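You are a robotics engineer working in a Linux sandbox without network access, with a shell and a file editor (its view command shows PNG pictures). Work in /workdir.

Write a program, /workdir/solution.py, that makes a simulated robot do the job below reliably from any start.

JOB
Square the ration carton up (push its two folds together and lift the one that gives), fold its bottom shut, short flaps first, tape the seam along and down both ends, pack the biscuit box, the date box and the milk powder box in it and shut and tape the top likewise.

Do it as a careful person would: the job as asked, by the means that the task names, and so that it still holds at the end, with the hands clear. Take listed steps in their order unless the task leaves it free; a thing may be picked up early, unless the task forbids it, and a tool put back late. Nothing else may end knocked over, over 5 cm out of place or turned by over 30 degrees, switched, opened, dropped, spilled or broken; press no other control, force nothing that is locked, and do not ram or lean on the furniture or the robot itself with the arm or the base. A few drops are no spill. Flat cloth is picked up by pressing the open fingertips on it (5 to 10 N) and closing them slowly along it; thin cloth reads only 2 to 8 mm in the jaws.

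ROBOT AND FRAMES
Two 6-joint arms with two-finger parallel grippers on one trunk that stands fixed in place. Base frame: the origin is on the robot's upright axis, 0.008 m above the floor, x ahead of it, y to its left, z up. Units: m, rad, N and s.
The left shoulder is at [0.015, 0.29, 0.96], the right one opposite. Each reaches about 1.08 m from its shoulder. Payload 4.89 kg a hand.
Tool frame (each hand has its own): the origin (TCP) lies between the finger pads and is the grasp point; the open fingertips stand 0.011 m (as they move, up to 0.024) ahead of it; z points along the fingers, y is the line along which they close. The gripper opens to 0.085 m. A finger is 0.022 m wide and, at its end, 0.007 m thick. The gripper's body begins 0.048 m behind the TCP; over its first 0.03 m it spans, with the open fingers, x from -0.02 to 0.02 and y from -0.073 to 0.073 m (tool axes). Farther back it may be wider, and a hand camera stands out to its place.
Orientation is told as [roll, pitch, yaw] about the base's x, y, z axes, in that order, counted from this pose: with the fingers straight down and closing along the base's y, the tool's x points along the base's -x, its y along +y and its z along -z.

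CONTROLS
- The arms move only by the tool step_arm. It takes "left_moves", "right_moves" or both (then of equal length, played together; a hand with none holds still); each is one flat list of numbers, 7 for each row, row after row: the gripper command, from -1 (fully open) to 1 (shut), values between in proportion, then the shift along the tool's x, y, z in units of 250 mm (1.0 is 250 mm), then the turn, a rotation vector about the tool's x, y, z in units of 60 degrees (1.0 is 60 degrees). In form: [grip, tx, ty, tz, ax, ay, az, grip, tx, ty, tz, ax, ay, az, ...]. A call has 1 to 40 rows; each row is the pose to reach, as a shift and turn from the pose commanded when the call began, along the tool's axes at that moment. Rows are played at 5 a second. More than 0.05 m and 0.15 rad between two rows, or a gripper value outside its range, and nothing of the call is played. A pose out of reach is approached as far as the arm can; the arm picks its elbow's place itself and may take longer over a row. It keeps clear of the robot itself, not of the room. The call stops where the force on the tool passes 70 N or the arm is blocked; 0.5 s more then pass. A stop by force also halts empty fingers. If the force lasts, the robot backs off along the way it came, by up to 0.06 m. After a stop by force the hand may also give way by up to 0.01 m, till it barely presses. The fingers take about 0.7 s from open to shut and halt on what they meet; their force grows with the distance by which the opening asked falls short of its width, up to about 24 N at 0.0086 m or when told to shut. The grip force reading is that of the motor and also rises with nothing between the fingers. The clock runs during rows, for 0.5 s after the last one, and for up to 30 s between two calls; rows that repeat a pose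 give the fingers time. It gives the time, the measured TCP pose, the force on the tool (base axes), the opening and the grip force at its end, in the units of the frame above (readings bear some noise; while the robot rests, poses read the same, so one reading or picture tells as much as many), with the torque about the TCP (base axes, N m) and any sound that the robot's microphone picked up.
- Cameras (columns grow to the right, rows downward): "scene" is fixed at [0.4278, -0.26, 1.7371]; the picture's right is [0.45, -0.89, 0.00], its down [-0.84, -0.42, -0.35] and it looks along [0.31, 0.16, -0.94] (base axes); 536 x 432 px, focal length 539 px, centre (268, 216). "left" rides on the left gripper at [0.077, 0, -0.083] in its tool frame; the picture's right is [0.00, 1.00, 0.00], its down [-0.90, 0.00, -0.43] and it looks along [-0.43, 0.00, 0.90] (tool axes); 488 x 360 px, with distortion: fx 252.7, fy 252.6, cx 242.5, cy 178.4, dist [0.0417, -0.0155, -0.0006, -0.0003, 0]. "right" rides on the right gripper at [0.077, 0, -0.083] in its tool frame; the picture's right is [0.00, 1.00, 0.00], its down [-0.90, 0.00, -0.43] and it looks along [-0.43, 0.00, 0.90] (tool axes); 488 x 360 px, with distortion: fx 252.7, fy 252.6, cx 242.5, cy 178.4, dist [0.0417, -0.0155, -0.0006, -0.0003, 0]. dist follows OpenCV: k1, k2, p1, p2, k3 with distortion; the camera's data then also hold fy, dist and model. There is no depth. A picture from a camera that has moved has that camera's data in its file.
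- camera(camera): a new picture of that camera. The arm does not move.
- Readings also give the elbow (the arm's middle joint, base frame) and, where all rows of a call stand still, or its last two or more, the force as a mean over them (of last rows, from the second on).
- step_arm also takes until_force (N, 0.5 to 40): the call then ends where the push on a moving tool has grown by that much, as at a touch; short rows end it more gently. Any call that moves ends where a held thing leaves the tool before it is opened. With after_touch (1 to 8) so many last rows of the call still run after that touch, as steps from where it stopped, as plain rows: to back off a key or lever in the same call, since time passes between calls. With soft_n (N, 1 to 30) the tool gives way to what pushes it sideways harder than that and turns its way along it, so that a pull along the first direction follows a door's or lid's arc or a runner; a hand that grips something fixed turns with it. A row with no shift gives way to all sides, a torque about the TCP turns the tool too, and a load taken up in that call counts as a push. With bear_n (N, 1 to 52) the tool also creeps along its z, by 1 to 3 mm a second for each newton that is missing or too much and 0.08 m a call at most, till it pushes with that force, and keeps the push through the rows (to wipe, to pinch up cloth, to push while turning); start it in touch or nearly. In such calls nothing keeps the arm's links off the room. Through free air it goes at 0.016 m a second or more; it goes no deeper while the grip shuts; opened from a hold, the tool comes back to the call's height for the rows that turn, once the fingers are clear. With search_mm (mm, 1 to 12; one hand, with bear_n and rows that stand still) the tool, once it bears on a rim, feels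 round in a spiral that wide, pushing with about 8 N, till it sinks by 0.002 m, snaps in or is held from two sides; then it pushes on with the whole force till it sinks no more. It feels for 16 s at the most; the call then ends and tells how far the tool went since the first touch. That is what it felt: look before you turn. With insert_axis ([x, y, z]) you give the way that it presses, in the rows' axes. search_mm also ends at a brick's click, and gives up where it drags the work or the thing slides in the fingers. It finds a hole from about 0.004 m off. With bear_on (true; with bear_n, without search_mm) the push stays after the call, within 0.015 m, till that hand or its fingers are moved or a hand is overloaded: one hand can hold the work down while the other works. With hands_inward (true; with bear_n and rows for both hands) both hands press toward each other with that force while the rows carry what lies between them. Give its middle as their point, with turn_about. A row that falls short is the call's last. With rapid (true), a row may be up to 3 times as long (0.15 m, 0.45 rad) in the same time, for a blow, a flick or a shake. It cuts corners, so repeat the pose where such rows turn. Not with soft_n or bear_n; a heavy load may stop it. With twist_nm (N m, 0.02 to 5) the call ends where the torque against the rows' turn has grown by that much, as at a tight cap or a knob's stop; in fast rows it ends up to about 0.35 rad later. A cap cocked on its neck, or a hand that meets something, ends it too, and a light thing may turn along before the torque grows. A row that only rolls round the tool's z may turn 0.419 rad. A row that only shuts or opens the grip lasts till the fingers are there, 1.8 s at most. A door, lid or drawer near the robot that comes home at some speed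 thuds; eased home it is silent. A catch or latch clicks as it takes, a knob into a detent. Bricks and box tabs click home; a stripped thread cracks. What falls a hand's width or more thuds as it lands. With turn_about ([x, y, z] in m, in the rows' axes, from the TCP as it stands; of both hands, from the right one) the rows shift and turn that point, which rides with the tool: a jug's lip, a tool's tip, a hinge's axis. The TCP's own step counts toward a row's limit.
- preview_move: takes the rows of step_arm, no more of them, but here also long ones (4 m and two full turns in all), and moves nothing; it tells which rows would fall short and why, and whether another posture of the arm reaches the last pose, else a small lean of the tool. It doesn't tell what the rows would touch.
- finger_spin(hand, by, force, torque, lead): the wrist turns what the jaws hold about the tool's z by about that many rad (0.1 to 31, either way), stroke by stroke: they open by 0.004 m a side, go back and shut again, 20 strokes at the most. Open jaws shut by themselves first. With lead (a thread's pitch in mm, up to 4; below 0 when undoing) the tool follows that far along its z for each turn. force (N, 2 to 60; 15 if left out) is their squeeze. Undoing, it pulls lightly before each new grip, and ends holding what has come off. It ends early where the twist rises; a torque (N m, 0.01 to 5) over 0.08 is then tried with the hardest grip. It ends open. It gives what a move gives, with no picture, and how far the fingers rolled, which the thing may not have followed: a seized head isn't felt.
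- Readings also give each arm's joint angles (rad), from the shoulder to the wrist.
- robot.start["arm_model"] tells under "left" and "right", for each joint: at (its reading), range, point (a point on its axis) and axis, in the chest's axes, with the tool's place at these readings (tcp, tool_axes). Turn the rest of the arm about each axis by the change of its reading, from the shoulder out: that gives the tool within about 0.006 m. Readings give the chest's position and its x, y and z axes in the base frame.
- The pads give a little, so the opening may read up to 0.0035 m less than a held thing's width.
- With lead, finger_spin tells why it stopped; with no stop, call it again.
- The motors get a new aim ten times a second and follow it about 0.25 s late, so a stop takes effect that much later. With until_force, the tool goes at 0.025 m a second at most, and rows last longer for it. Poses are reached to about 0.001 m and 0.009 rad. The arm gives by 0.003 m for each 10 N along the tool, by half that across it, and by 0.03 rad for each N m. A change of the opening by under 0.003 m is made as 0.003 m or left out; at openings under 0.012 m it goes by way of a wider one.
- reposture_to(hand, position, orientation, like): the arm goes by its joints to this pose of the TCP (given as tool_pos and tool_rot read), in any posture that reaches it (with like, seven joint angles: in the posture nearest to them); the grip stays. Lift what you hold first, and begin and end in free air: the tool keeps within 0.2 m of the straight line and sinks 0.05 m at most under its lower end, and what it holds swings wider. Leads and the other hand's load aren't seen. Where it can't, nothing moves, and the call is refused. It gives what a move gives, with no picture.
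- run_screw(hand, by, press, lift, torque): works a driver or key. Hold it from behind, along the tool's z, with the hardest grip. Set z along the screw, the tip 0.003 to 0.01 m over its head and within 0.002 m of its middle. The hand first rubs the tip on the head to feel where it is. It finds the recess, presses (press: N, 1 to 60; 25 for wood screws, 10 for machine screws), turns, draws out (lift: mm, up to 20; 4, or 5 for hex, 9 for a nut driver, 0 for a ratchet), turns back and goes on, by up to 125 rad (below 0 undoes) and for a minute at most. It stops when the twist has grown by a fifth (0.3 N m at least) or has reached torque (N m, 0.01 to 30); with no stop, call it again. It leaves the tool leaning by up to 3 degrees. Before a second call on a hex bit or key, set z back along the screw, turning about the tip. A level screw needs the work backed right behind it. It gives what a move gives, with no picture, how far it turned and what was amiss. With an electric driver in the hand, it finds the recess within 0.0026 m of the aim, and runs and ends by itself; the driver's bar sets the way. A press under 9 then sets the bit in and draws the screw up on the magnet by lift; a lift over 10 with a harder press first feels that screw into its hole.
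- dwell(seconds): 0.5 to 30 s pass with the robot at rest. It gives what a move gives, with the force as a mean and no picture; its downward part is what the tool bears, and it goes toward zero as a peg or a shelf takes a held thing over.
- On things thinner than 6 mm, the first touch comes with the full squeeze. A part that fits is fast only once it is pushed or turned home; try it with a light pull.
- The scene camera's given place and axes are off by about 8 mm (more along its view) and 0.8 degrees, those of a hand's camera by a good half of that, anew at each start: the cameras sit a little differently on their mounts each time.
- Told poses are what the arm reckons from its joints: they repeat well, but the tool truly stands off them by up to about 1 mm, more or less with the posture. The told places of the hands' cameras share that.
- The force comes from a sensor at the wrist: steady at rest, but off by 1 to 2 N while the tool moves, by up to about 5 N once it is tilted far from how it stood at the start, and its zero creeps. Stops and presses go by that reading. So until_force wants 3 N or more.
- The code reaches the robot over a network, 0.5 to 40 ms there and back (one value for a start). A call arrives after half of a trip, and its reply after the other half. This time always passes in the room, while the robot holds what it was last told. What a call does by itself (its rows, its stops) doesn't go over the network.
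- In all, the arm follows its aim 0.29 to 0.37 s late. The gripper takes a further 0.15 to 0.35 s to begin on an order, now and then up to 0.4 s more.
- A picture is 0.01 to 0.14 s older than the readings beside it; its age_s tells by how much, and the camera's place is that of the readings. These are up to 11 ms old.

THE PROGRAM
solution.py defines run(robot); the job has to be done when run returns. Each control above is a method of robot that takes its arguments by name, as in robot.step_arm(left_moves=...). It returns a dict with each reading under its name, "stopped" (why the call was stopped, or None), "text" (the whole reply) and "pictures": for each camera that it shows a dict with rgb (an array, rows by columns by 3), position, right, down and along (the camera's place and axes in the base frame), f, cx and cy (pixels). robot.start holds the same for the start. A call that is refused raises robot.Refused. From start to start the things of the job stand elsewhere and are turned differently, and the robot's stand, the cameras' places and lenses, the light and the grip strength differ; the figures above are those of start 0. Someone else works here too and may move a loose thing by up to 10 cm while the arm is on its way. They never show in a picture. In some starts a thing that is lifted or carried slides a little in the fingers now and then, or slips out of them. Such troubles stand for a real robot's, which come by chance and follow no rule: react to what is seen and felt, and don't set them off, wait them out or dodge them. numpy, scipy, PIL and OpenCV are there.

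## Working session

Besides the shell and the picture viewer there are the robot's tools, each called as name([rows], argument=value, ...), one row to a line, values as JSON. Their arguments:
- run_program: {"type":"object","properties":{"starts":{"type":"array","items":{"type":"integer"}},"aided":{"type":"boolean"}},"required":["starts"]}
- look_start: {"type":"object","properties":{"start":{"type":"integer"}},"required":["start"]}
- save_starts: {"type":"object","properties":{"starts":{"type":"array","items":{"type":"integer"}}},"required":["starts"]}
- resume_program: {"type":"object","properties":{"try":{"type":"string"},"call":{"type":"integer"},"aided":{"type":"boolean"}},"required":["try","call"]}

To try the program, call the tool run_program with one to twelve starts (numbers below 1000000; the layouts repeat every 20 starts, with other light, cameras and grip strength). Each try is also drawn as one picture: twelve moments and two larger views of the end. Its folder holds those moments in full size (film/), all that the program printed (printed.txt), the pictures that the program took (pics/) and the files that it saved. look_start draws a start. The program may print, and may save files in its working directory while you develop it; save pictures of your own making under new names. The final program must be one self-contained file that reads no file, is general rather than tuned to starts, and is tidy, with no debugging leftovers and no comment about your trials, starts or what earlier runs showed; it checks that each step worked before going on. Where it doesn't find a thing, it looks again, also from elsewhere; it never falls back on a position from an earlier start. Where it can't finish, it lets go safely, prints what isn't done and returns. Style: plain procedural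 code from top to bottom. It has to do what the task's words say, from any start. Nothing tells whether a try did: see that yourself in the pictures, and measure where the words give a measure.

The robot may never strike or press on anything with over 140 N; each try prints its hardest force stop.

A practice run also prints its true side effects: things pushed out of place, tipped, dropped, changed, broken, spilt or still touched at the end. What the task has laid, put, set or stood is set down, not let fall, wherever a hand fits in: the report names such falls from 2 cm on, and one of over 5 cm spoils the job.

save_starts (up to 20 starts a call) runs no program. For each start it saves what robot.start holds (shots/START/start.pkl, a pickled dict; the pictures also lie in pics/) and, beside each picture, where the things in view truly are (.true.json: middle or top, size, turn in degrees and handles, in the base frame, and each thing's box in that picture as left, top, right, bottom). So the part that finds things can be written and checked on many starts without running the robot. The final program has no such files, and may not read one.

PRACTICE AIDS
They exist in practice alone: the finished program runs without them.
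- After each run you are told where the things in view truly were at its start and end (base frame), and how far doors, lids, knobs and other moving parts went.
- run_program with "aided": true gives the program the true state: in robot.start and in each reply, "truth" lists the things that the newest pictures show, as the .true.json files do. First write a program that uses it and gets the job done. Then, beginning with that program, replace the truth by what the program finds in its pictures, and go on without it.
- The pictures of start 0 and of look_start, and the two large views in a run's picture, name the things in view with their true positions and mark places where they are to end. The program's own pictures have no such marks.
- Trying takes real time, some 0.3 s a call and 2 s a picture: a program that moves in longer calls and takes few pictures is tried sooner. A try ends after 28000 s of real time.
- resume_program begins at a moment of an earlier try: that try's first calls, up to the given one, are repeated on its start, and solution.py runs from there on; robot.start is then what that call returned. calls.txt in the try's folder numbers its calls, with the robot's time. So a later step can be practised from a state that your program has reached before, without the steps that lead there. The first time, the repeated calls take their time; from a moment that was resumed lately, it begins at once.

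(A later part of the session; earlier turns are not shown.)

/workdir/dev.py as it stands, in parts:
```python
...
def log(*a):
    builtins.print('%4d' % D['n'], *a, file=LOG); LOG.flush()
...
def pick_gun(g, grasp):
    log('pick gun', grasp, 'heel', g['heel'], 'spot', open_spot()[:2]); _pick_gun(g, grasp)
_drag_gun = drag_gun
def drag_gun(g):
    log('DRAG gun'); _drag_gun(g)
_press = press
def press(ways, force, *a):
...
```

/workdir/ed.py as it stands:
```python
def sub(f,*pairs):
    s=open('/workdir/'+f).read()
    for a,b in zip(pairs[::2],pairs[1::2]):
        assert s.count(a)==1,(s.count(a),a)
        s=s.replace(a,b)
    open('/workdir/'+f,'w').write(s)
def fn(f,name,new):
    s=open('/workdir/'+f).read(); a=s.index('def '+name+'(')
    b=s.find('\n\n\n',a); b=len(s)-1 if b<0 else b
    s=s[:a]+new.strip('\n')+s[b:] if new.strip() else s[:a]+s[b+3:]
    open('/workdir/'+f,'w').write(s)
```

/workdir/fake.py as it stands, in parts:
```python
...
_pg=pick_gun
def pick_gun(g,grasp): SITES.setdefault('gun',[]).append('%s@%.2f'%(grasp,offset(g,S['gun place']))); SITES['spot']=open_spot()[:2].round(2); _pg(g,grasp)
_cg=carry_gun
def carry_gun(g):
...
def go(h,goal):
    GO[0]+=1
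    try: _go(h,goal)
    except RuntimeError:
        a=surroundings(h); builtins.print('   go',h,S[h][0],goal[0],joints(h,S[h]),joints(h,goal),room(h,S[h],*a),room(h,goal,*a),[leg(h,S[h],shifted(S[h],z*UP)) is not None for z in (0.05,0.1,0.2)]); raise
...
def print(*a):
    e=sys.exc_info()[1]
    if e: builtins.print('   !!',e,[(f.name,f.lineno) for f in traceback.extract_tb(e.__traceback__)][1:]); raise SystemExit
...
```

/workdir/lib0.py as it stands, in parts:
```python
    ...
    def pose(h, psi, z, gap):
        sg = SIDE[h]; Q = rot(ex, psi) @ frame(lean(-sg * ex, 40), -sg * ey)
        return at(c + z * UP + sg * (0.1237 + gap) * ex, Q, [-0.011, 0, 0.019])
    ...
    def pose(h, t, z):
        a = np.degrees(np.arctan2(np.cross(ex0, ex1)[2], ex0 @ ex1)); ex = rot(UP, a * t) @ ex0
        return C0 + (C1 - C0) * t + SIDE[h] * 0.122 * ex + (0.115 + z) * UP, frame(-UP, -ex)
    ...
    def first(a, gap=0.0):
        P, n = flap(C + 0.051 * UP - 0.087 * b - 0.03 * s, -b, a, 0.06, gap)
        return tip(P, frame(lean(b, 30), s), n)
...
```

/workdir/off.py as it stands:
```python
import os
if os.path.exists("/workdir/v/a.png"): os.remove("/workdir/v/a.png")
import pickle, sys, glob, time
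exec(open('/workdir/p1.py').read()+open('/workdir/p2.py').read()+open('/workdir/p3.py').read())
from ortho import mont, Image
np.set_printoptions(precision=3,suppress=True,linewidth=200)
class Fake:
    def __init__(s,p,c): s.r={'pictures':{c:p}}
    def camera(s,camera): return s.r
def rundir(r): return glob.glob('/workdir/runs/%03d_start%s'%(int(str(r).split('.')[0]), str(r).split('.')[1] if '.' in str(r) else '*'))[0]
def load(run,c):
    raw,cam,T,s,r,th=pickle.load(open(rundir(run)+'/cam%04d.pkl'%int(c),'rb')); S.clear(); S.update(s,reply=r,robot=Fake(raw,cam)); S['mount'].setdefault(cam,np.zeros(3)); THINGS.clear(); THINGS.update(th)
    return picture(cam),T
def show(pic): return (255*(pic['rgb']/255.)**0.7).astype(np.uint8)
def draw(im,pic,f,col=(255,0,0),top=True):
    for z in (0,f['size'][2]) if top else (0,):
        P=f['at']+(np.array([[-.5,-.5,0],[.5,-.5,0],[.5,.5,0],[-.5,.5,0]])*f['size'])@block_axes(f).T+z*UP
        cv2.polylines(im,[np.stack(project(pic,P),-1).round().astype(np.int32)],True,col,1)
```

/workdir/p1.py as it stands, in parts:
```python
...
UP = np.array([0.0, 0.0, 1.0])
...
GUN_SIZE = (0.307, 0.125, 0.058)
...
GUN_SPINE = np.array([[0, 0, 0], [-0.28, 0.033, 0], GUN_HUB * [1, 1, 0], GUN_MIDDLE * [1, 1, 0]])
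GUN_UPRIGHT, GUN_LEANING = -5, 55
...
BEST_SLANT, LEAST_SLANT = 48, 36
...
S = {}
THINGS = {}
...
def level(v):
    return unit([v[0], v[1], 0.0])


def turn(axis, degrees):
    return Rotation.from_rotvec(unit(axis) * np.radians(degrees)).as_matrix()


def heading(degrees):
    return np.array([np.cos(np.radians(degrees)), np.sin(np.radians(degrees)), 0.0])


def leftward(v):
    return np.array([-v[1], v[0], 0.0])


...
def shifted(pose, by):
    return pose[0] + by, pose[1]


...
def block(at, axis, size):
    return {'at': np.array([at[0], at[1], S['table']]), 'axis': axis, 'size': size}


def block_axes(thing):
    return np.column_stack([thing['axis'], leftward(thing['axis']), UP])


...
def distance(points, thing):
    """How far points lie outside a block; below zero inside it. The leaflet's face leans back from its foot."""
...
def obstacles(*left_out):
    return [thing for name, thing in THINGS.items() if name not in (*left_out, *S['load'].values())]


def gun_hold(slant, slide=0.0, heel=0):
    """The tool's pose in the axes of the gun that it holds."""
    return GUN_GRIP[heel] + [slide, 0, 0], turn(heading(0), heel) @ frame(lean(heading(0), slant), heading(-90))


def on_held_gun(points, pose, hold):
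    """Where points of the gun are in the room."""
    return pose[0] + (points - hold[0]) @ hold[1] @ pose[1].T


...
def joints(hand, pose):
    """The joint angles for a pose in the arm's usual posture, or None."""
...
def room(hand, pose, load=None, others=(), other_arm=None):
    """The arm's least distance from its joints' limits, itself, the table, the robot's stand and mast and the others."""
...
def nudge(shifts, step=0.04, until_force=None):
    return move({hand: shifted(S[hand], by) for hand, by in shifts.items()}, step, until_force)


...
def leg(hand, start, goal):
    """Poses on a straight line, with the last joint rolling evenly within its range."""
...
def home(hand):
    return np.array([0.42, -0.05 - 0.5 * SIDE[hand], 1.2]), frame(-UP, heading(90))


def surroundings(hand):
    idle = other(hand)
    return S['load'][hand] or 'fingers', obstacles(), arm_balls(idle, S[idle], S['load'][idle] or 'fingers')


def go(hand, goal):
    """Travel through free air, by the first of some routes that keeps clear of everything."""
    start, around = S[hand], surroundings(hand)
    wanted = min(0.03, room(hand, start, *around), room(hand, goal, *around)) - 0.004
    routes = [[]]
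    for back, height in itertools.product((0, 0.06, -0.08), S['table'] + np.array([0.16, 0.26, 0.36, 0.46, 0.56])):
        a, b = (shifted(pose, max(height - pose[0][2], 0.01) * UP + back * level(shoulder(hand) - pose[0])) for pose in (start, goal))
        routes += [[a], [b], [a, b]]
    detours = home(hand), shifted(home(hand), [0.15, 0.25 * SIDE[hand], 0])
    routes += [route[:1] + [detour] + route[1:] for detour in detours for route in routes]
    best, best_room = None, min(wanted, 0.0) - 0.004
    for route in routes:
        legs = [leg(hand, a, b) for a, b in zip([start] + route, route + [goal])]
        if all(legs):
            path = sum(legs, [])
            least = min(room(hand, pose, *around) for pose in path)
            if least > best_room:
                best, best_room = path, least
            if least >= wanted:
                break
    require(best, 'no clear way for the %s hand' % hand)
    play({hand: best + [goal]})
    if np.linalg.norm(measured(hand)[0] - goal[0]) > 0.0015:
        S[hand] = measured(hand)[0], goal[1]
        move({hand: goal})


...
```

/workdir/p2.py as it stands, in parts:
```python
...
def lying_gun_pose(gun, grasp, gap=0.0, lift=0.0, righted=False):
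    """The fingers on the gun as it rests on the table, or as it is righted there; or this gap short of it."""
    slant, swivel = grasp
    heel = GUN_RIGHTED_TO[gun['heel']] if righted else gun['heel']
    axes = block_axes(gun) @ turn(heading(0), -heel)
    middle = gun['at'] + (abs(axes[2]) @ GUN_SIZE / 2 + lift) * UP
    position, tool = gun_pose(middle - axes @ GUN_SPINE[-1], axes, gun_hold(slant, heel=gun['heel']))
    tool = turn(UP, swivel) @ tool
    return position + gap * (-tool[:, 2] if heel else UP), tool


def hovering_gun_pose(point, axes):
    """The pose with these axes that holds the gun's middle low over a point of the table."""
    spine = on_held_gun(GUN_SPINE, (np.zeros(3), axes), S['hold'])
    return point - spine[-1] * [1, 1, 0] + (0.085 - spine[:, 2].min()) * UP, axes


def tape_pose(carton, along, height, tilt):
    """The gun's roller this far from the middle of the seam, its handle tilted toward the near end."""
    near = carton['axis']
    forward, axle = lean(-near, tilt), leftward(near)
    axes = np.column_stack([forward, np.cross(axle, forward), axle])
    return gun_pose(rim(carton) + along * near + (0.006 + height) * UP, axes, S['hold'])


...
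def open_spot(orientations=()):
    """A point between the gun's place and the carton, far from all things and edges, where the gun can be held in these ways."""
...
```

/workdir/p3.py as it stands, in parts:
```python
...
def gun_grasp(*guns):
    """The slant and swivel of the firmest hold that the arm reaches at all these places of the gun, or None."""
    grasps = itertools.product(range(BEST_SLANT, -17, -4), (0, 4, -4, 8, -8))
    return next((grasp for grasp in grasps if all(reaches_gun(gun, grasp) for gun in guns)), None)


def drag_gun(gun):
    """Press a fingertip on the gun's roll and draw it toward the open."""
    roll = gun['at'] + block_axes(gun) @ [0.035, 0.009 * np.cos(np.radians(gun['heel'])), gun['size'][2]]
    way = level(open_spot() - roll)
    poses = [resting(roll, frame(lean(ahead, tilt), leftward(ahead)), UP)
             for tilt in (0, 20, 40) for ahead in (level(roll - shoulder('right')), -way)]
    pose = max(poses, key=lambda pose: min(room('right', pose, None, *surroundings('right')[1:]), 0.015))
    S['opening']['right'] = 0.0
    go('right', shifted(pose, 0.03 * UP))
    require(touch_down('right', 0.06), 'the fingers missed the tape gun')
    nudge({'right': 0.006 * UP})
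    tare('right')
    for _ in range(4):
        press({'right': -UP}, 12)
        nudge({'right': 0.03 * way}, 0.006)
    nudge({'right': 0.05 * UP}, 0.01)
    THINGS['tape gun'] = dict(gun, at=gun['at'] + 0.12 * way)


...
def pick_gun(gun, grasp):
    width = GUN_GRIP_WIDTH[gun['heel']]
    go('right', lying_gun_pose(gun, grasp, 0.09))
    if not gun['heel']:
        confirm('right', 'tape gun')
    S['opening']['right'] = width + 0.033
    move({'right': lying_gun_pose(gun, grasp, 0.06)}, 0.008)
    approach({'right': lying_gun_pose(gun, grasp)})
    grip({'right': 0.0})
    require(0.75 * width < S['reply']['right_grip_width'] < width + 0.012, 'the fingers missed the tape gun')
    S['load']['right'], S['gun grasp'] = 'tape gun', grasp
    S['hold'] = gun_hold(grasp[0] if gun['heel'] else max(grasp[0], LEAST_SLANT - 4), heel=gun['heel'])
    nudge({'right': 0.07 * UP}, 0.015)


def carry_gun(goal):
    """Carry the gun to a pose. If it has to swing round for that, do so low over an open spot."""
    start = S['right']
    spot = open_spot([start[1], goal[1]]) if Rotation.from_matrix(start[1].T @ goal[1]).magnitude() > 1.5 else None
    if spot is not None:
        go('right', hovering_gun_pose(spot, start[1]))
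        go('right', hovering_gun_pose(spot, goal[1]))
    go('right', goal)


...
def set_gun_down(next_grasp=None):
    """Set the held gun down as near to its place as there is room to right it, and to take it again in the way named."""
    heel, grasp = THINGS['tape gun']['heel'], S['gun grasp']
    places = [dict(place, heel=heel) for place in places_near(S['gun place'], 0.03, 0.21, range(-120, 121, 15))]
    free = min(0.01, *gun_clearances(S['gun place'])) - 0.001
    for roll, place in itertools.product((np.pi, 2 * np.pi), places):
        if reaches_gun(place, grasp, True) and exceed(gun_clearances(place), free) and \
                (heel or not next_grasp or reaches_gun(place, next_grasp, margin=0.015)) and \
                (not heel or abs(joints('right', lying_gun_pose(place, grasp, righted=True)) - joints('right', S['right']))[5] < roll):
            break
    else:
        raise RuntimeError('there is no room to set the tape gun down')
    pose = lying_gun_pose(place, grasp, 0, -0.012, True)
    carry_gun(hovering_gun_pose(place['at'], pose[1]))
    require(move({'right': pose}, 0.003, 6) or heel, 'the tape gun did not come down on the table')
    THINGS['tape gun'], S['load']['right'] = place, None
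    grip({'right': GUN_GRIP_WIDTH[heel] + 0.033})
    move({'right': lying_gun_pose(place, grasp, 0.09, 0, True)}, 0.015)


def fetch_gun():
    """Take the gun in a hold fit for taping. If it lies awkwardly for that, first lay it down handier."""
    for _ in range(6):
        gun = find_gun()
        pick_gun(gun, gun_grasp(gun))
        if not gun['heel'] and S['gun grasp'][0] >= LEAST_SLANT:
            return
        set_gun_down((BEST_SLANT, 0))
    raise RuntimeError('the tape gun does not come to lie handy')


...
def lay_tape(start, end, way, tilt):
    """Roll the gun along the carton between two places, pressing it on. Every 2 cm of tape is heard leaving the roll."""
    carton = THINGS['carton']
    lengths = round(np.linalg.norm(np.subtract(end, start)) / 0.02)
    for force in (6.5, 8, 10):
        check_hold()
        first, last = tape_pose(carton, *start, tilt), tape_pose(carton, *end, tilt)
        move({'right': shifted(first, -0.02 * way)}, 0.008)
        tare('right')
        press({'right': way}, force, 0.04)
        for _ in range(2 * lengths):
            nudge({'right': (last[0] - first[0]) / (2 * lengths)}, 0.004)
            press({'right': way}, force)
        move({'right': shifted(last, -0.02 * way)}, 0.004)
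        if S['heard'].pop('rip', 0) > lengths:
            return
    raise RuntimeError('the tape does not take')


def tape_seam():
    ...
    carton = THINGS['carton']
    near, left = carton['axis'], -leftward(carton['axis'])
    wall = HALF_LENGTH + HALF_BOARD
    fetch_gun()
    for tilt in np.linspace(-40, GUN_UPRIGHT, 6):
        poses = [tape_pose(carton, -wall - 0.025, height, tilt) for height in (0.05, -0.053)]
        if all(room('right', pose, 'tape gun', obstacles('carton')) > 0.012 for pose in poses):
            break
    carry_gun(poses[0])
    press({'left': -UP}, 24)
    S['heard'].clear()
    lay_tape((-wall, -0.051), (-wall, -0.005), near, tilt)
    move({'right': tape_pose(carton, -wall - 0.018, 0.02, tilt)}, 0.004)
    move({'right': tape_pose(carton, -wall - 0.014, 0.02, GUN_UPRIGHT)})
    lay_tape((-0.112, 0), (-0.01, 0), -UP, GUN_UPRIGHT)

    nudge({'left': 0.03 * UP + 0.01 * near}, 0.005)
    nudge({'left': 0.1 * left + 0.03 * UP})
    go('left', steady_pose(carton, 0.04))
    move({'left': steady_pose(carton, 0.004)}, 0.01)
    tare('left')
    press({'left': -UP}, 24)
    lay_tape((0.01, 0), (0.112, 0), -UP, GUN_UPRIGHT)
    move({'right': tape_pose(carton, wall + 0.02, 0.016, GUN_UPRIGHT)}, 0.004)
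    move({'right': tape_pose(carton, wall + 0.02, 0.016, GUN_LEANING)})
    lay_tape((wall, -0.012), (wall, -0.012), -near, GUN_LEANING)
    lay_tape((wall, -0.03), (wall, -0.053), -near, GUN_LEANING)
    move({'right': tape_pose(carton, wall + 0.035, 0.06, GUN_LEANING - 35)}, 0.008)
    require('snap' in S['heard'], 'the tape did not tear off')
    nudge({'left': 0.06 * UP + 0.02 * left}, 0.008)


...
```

View /workdir/v/a.png

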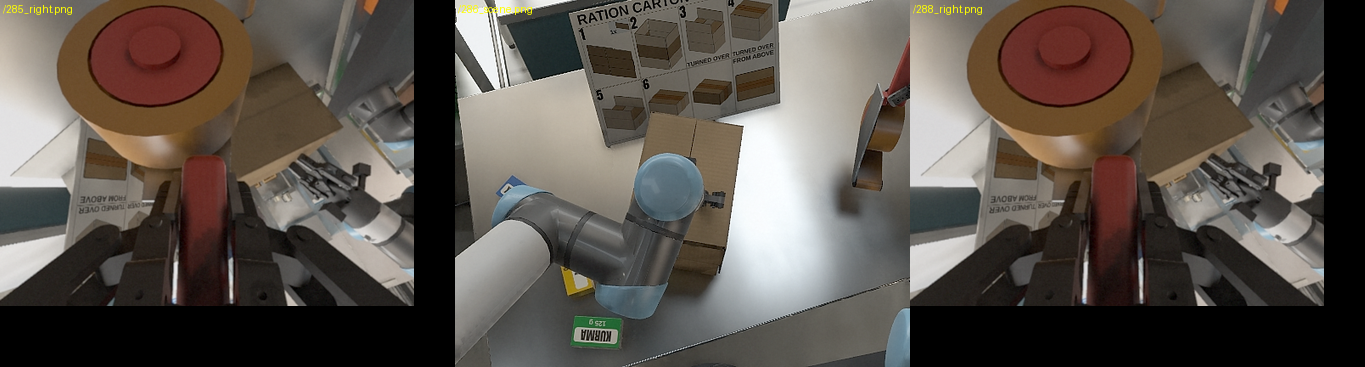

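```bash
cd /workdir; cat > st.py <<'E'
import glob,re,sys
for d in sorted(sum([glob.glob('runs/%s_*'%p) for p in sys.argv[1:]],[])):
    try: L=open(d+'/log.txt').read().split('\n')
    except: continue
    T={int(l.split()[0]):float(l.split()[1]) for l in open(d+'/calls.txt') if l[0].isdigit()}
    out=[];cur=None
    for l in L:
        m=re.match(r" *(\d+) grip \{'(\w+)': (?:np.float64\()?([\d.]+)\)?\} \[\(([\d.]+), ([\d.]+)",l)
        if m:
            n=int(m[1]); o,w,f=map(float,m.groups()[2:])
            if f>2 and w>0.015 and not cur: cur=(n,'G' if o==0 else 'b',m[2])
            elif cur and m[2]==cur[2] and f<2: out.append('%s%.0f'%(cur[1],T.get(n,0)-T.get(cur[0],0))); cur=None
        elif 'slipped out' in l and cur:
            out.append('[%s!%.1f]'%(cur[1],T.get(int(l.split()[0]),0)-T.get(cur[0],0))); cur=None
    print(d[5:],' '.join(out))
E
python3 st.py 042 043 04[6789] 050 052 056 062
```

```text
042_start0 [b!3.8] b9 b10 b13
042_start11 
042_start13 b11 b12 b12 b12 b12 b11 b11 b12 b12 b12 b12 b12 b12 b12 b12 b12 b12
042_start5 b12 b9 G153 [b!3.7] b20
043_start0 b11 b10 b12 G136 b22 b19 [b!2.7] b19 G189 G169 G138 G124
043_start11 b12 b10 b14 G192 G100 G105 G103
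043_start13 b10 b14 b15
043_start7 b9 b9
046_start7 G91 G90 G98 G96
047_start7 
048_start11 G153 b20 b19 b22 G144
049_start7 G96 [G!4.2] G99 G155 [b!2.6] b19 b21 [b!4.3] b9 b9 b9
050_start1 b10 b13 b13 b13
050_start2 b7 b10 b11 G168 b20 [b!2.7] b19 b20 G157
050_start3 b10 b12 G154 b18 b23 b22 G158
050_start4 b11 b11 b10 G160 b23 b23 b21 G167
050_start6 b10 b11 G177 b19 b21 b25 G166
050_start8 b10 b11 b13
052_start10 b10 b10 b10 [G!149.1]
052_start12 b10 b9 b10 [G!4.5]
052_start13 b10 b14 b13 G152 b22 b20 b23 [G!2.5] G150
052_start14 b10 b10 b10 G167 b19 [b!2.9] b18 b20 G154
052_start15 b9 b11 b11 G171 b23 b20 b23 G164
052_start9 b10 b11 b11 G161 b19 b22 b21 [G!158.8]
056_start20 b11 b10 [b!7.1] b9 [G!2.1] [G!9.8] G3 G2 G2
056_start21 b10 b12 b18 b17 G148 b20 b25 b18 G154
056_start25 b10 b10
056_start27 b9 b10 G109 G114 G9 G209 b19 b22 b19 G110 G116 G9 G9 G8 G12 G108 G13 G109 G12 G248 G112 G13 G115 G117
056_start28 b10 b11 b10 G186 b21 b23 b24 G184
056_start37 [b!1.7] b10 b12 b12 [G!84.5]
056_start38 b10 b10 G170 b22 b22 b23 G165 G13 G12 G12 G12 G12 G20 G12 G11 G12 G12 G12 G14 G12 G12 G12 G11 G12 G12 G12 G12 G13 G12 G11 G12 G11 G12 G12 G12 G12 G12 G13 G12 G12 G11 G12 G12 G12 G11 G13 G11 G13 G12 G12 G12 G12 G12 G11 G13
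056_start39 b9 b10 b12 G158 [b!3.0] [b!3.3] b18 [b!1.4] b22 b21 G156
062_start20 b11 b10 b12 G168
062_start25 b10 b7 [G!18.0] G20 [G!22.9] G28 G10 [G!28.5]
062_start27 b9 b10 G12 G189 G188
062_start37 b10 b11 b14 G200
```

```bash
cd /workdir; cat > st2.py <<'E'
import glob,re,sys
for d in sorted(sum([glob.glob('runs/%s_*'%p) for p in sys.argv[1:]],[])):
    o=''
    for l in open(d+'/log.txt'):
        if 'heard' in l: o+='r'*l.count('rip')+'S\n              '*l.count('snap')
        elif ' taped ' in l: o+='|'
        elif 'does not take' in l: o+='X'
        elif re.match(r' *\d+ hold',l): o+='h'
        elif 'press right' in l and o and o[-1]!=' ': o+='.'
    print(d[5:].ljust(13),o.rstrip()[:400])
E
python3 st2.py 052 062;  python3 st2.py 056 | grep -A1 -E "start(21|28|38|39)"
```

```text
052_start10   r..r..r.|r..r..r..r..r..r.|r..r..r..r..r..r.|r.|r.r..|S
052_start12   
052_start13   r.r..r.|r.r..r..r..r..r..|r..r..r..r..r..r.|r.|r.r..|S
              r.rS
              r..r.|r.r..r..r..r..r..|r.r..r..r..r..r..|r.|r.r.rS
              |S
052_start14   r.r..r.|r..r..r..r..r..r.|.r..r.r..r..r..r.|r.|r.r..|S
              r..r.r..|r.r..r..r..r..r..|r.r..r..r..r..r..|r.|r.r.rS
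              |S
052_start15   r..r..r.|r..r..r..r..r..r.|r..r..r..r..r..r.|r.|r.r..|S
              r.r..r..|r..r..r..r..r..r.|r..r.r..r..r..r..|r.|r.r.rS
              |S
052_start9    r..r..r.|r..r..r..r..r..r.|r..r..r..r..r..r.|r.|r.r..|S
              r..r.r..|r.r..r..r..r..r..|r.r..r..r..r..r..|r.|r.r..|S
062_start20   h.r.r..r.|hr..r..r..r..r..r.|hr..r..r..r..r..r.|rh.|hr.r..|S
062_start25   
062_start27   hr..r..r.|hr..r..r..r..r..r.|hr..r..r..r..r..r.|h.h.h.XS
              h.r.r..r.|hr..r..r..r..r..r.|hr..r..r..r..r..r.|rh.|hr.r..|S
062_start37   h.r.r..r.|hr..r..r..r.r..r..|hr..r..r..r..r..r.|hr.|hr.r..|S
056_start21   r.r..r.|r..r.r..r..r..r..|r.r..r..r..r..r..|r.|r.r..|S
              rrS
--
056_start28   r..r.r..|r..r..r..r..r..r.|r..r..r..r..r..r.|r.|r.r..|S
              r..r.r..|r..r..r..r.r..r..|r.r..r..r..r..r..|r.|r.r.rS
--
056_start38   r..r..r.|r..r..r..r..r..r.|r..r..r..r..r..r.|r.|r.r..|S
              r.rS
--
056_start39   r..r..r.|r..r..r..r..r..r.|r..r..r..r..r..r.|r.|r.r..|S
              rrS
```

```bash
cd /workdir; python3 -c "
from PIL import Image
ims=[Image.open('runs/062_start%d/tape.png'%s) for s in (20,27,37)]
W=max(i.width for i in ims); H=sum(i.height+4 for i in ims)
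m=Image.new('RGB',(W,H)); y=0
for i in ims: m.paste(i,(0,y)); y+=i.height+4
m=m.resize((int(W*1.3),int(H*1.3))); m.save('v/b.png')
"; cat > t.py <<'E'
from off import *
load('62.25',366)
a=surroundings('right'); st=S['right']; print(joints('right',st), room('right',st,*a))
for n,t in THINGS.items(): print(n, room('right',st,'tape gun',[t]))
sp=open_spot([st[1]]); g=hovering_gun_pose(sp,st[1]); print(sp,joints('right',g),room('right',g,*a))
for z in (0.02,0.05,0.1,0.2): print(z, joints('right',shifted(st,z*UP)), room('right',shifted(st,z*UP),*a))
print([round(room('right',p,*a),3) for p in leg('right',st,g)])
E
python3 t.py
```

```text
[-0.041  1.288  0.305  0.821  1.205  0.352] -0.0004822791031860209
carton -0.0004822791031860209
leaflet 0.009283515930341005
tape gun -0.020999999999999915
biscuit box 0.009283515930341005
date box 0.009283515930341005
milk powder box 0.009283515930341005
[ 0.509 -0.323  0.736] [-0.217  0.66   1.56   1.41   1.33   0.223] 0.022999999999999965
0.02 [-0.041  1.289  0.252  0.769  1.205  0.352] -0.0004822791031860209
0.05 [-0.041  1.323  0.106  0.657  1.205  0.352] -0.02820963227706765
0.1 None -1.0
0.2 None -1.0
[np.float64(-0.022), np.float64(-0.03), np.float64(-0.008), np.float64(0.014), np.float64(0.028), np.float64(0.026), np.float64(0.025), np.float64(0.023)]
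```

View /workdir/v/b.png

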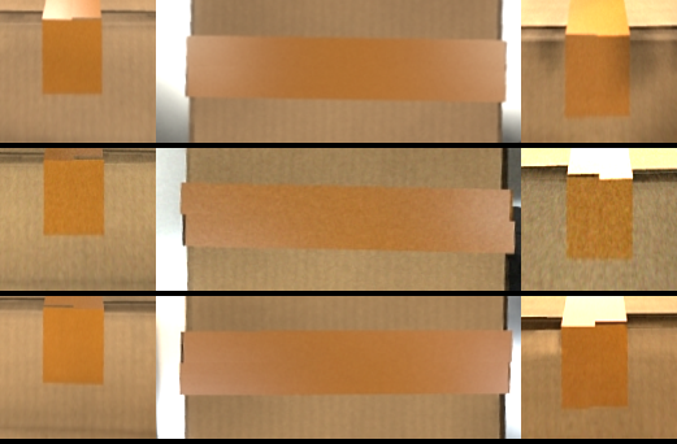

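```bash
cd /workdir; cat > e.py <<'E'
from ed import *
fn('p2.py','open_spot',''); fn('p3.py','carry_gun',''); fn('p3.py','drag_gun','')
sub('p2.py',"    slant, swivel = grasp\n","    tilt, slant, swivel = grasp\n","GUN_SIZE / 2 + lift)","GUN_SIZE / 2 + 0.025 * np.radians(abs(tilt)) + lift)",
"tool = turn(UP, swivel) @ tool","tool = turn(UP, swivel) @ turn(gun['axis'], tilt) @ tool")
sub('p3.py','"""The slant and swivel of','"""The tilt, slant and swivel of',"itertools.product(range(BEST_SLANT, -17, -4)","itertools.product((0, 12, -12, 24, -24), range(BEST_SLANT, -17, -4)",
"carry_gun(hovering_gun_pose(place['at'], pose[1]))","go('right', hovering_gun_pose(place['at'], pose[1]))","carry_gun(poses[0])","go('right', poses[0])",
"gun_hold(grasp[0] if gun['heel'] else max(grasp[0],","gun_hold(grasp[1] if gun['heel'] else max(grasp[1],",
"if not gun['heel'] and S['gun grasp'][0] >= LEAST_SLANT","if not gun['heel'] and not S['gun grasp'][0] and S['gun grasp'][1] >= LEAST_SLANT","set_gun_down((BEST_SLANT, 0))","set_gun_down((0, BEST_SLANT, 0))",
"""        for _ in range(2 * lengths):
            nudge({'right': (last[0] - first[0]) / (2 * lengths)}, 0.004)
""","""        for _ in range(strokes):
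            nudge({'right': (last[0] - first[0]) / strokes}, 0.004)
""","/ 0.02)\n    for force","/ 0.02)\n    strokes = max(2 * lengths, 1)\n    for force",
"(wall, -0.012), (wall, -0.012)","(wall, -0.011), (wall, -0.018)")
sub('p1.py',"""    best, best_room = None""","""    routes += [[shifted(start, 0.07 * heading(angle))] + route for route in routes[:16] for angle in range(0, 360, 45)]
    best, best_room = None""")
s=open('fake.py').read(); a=s.index('_cg=carry_gun'); b=s.index('GO=[0]'); s=s[:a]+s[b:]; s=s.replace(" SITES['spot']=open_spot()[:2].round(2);","").replace("def pick_gun(g,grasp): ","def pick_gun(g,grasp): 'gun' in SITES or pickle.dump(({k:v for k,v in S.items() if k!='robot'},THINGS),open('v/atgun%s.pkl'%arg,'wb')); "); open('fake.py','w').write(s)
sub('dev.py',", 'spot', open_spot()[:2])",")","""_drag_gun = drag_gun
def drag_gun(g):
    log('DRAG gun'); _drag_gun(g)
""","")
E
python3 e.py; cat > mc.py <<'E'
from off import *
import collections
g=np.random.default_rng(0); tot=collections.Counter()
class Got(Exception): pass
def play(p,*a): PATH[:]=p['right']; raise Got
PATH=[]
def path(a,b):
    S['right']=a
    try: go('right',b)
    except Got: return list(PATH)
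    except RuntimeError: return None
for r in sys.argv[1:]:
    i,n,s,th=pickle.load(open(rundir(r)+'/state09.pkl','rb')); S.clear(); S.update(s); THINGS.clear(); THINGS.update(th)
    G0=dict(THINGS['tape gun'],heel=0); S['gun place']=G0; c=THINGS['carton']; L0=THINGS['leaflet']; gr=gun_grasp(G0); S['hold']=gun_hold(48); S['load']['right']='tape gun'
    for tilt in np.linspace(-40, GUN_UPRIGHT, 6):
        poses = [tape_pose(c, -0.149, height, tilt) for height in (0.05, -0.053)]
        if all(room('right', pose, 'tape gun', obstacles('carton')) > 0.012 for pose in poses): break
    a=lying_gun_pose(G0,gr,0,0.07)
    P=path(a,poses[0])+path(tape_pose(c,0.159,0.06,20),a); C=collections.Counter()
    while sum(C.values())<40:
        S['hold']=gun_hold(48); S['load']['right']=None; THINGS['leaflet']=L0
        sp=on_held_gun(GUN_SPINE,P[g.integers(len(P))],S['hold']); h=sp[3,2]-S['table']
        heel=g.choice([0,90,180]) if h>0.15 else 0
        gun=dict(block(sp[3]+g.normal(0,0.22*h,3),heading(g.uniform(0,360)) if h>0.15 else level(sp[0]-sp[1]),GUN_SIZE),heel=heel); THINGS['tape gun']=gun
        pts=gun['at']+((GUN_SPINE[:3]-GUN_SPINE[3])*[1,np.cos(np.radians(heel)),0])@block_axes(gun).T; R=np.array([0.012,0.015,0.03 if heel==90 else 0.054])
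        if (distance(pts,c)-R).min()<0: continue
        if distance(gun['at'],S['table top'])>0: C['off']+=1; continue
        push_=-(distance(pts,L0)-R).min()
        if push_>0: THINGS['leaflet']=dict(L0,at=L0['at']+push_*leftward(L0['axis']))
        k=gun_grasp(gun); tag='plain' if k and not k[0] else 'tilt'
        if not k:
            THINGS['leaflet']=dict(L0,at=THINGS['leaflet']['at']+0.025*leftward(L0['axis'])); k=gun_grasp(gun); tag='nudge'
        if not k:
            THINGS['leaflet']=dict(L0,at=L0['at']+1); tag='LEAF%d'%heel
            if not gun_grasp(gun):
                THINGS['carton']=dict(c,at=c['at']+1); tag=('CARTON%d' if gun_grasp(gun) else 'REACH%d')%heel; THINGS['carton']=c
        else:
            if not path(home('right'),lying_gun_pose(gun,k,0.09)): tag='NOWAYIN'
            S['hold']=gun_hold(k[1],heel=heel); S['load']['right']='tape gun'
            if not path(lying_gun_pose(gun,k,0,0.07),shifted(home('right'),[0.1,0,-0.2])): tag='NOWAYOUT'
        C[tag]+=1; tot['pushed>5']+=push_>0.05
    tot+=C; print(r,dict(C),flush=True)
print(dict(tot))
E
export OMP_NUM_THREADS=1; (python3 mc.py 56.20 56.21 62.25 56.28 56.37 52.13 > /tmp/a.txt & python3 mc.py 56.38 56.39 52.9 52.10 52.12 52.14 > /tmp/b.txt; wait; cat /tmp/a.txt /tmp/b.txt)
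```

```text
Traceback (most recent call last):
  File "/workdir/mc.py", line 19, in <module>
    P=path(a,poses[0])+path(tape_pose(c,0.159,0.06,20),a); C=collections.Counter()
      ~~~~^^^^^^^^^^^^
  File "/workdir/mc.py", line 9, in path
    try: go('right',b)
         ~~^^^^^^^^^^^
  File "<string>", line 385, in go
  File "<string>", line 265, in play
KeyError: 'robot'
Traceback (most recent call last):
  File "/workdir/mc.py", line 19, in <module>
    P=path(a,poses[0])+path(tape_pose(c,0.159,0.06,20),a); C=collections.Counter()
      ~~~~^^^^^^^^^^^^
  File "/workdir/mc.py", line 9, in path
    try: go('right',b)
         ~~^^^^^^^^^^^
  File "<string>", line 385, in go
  File "<string>", line 265, in play
KeyError: 'robot'
```

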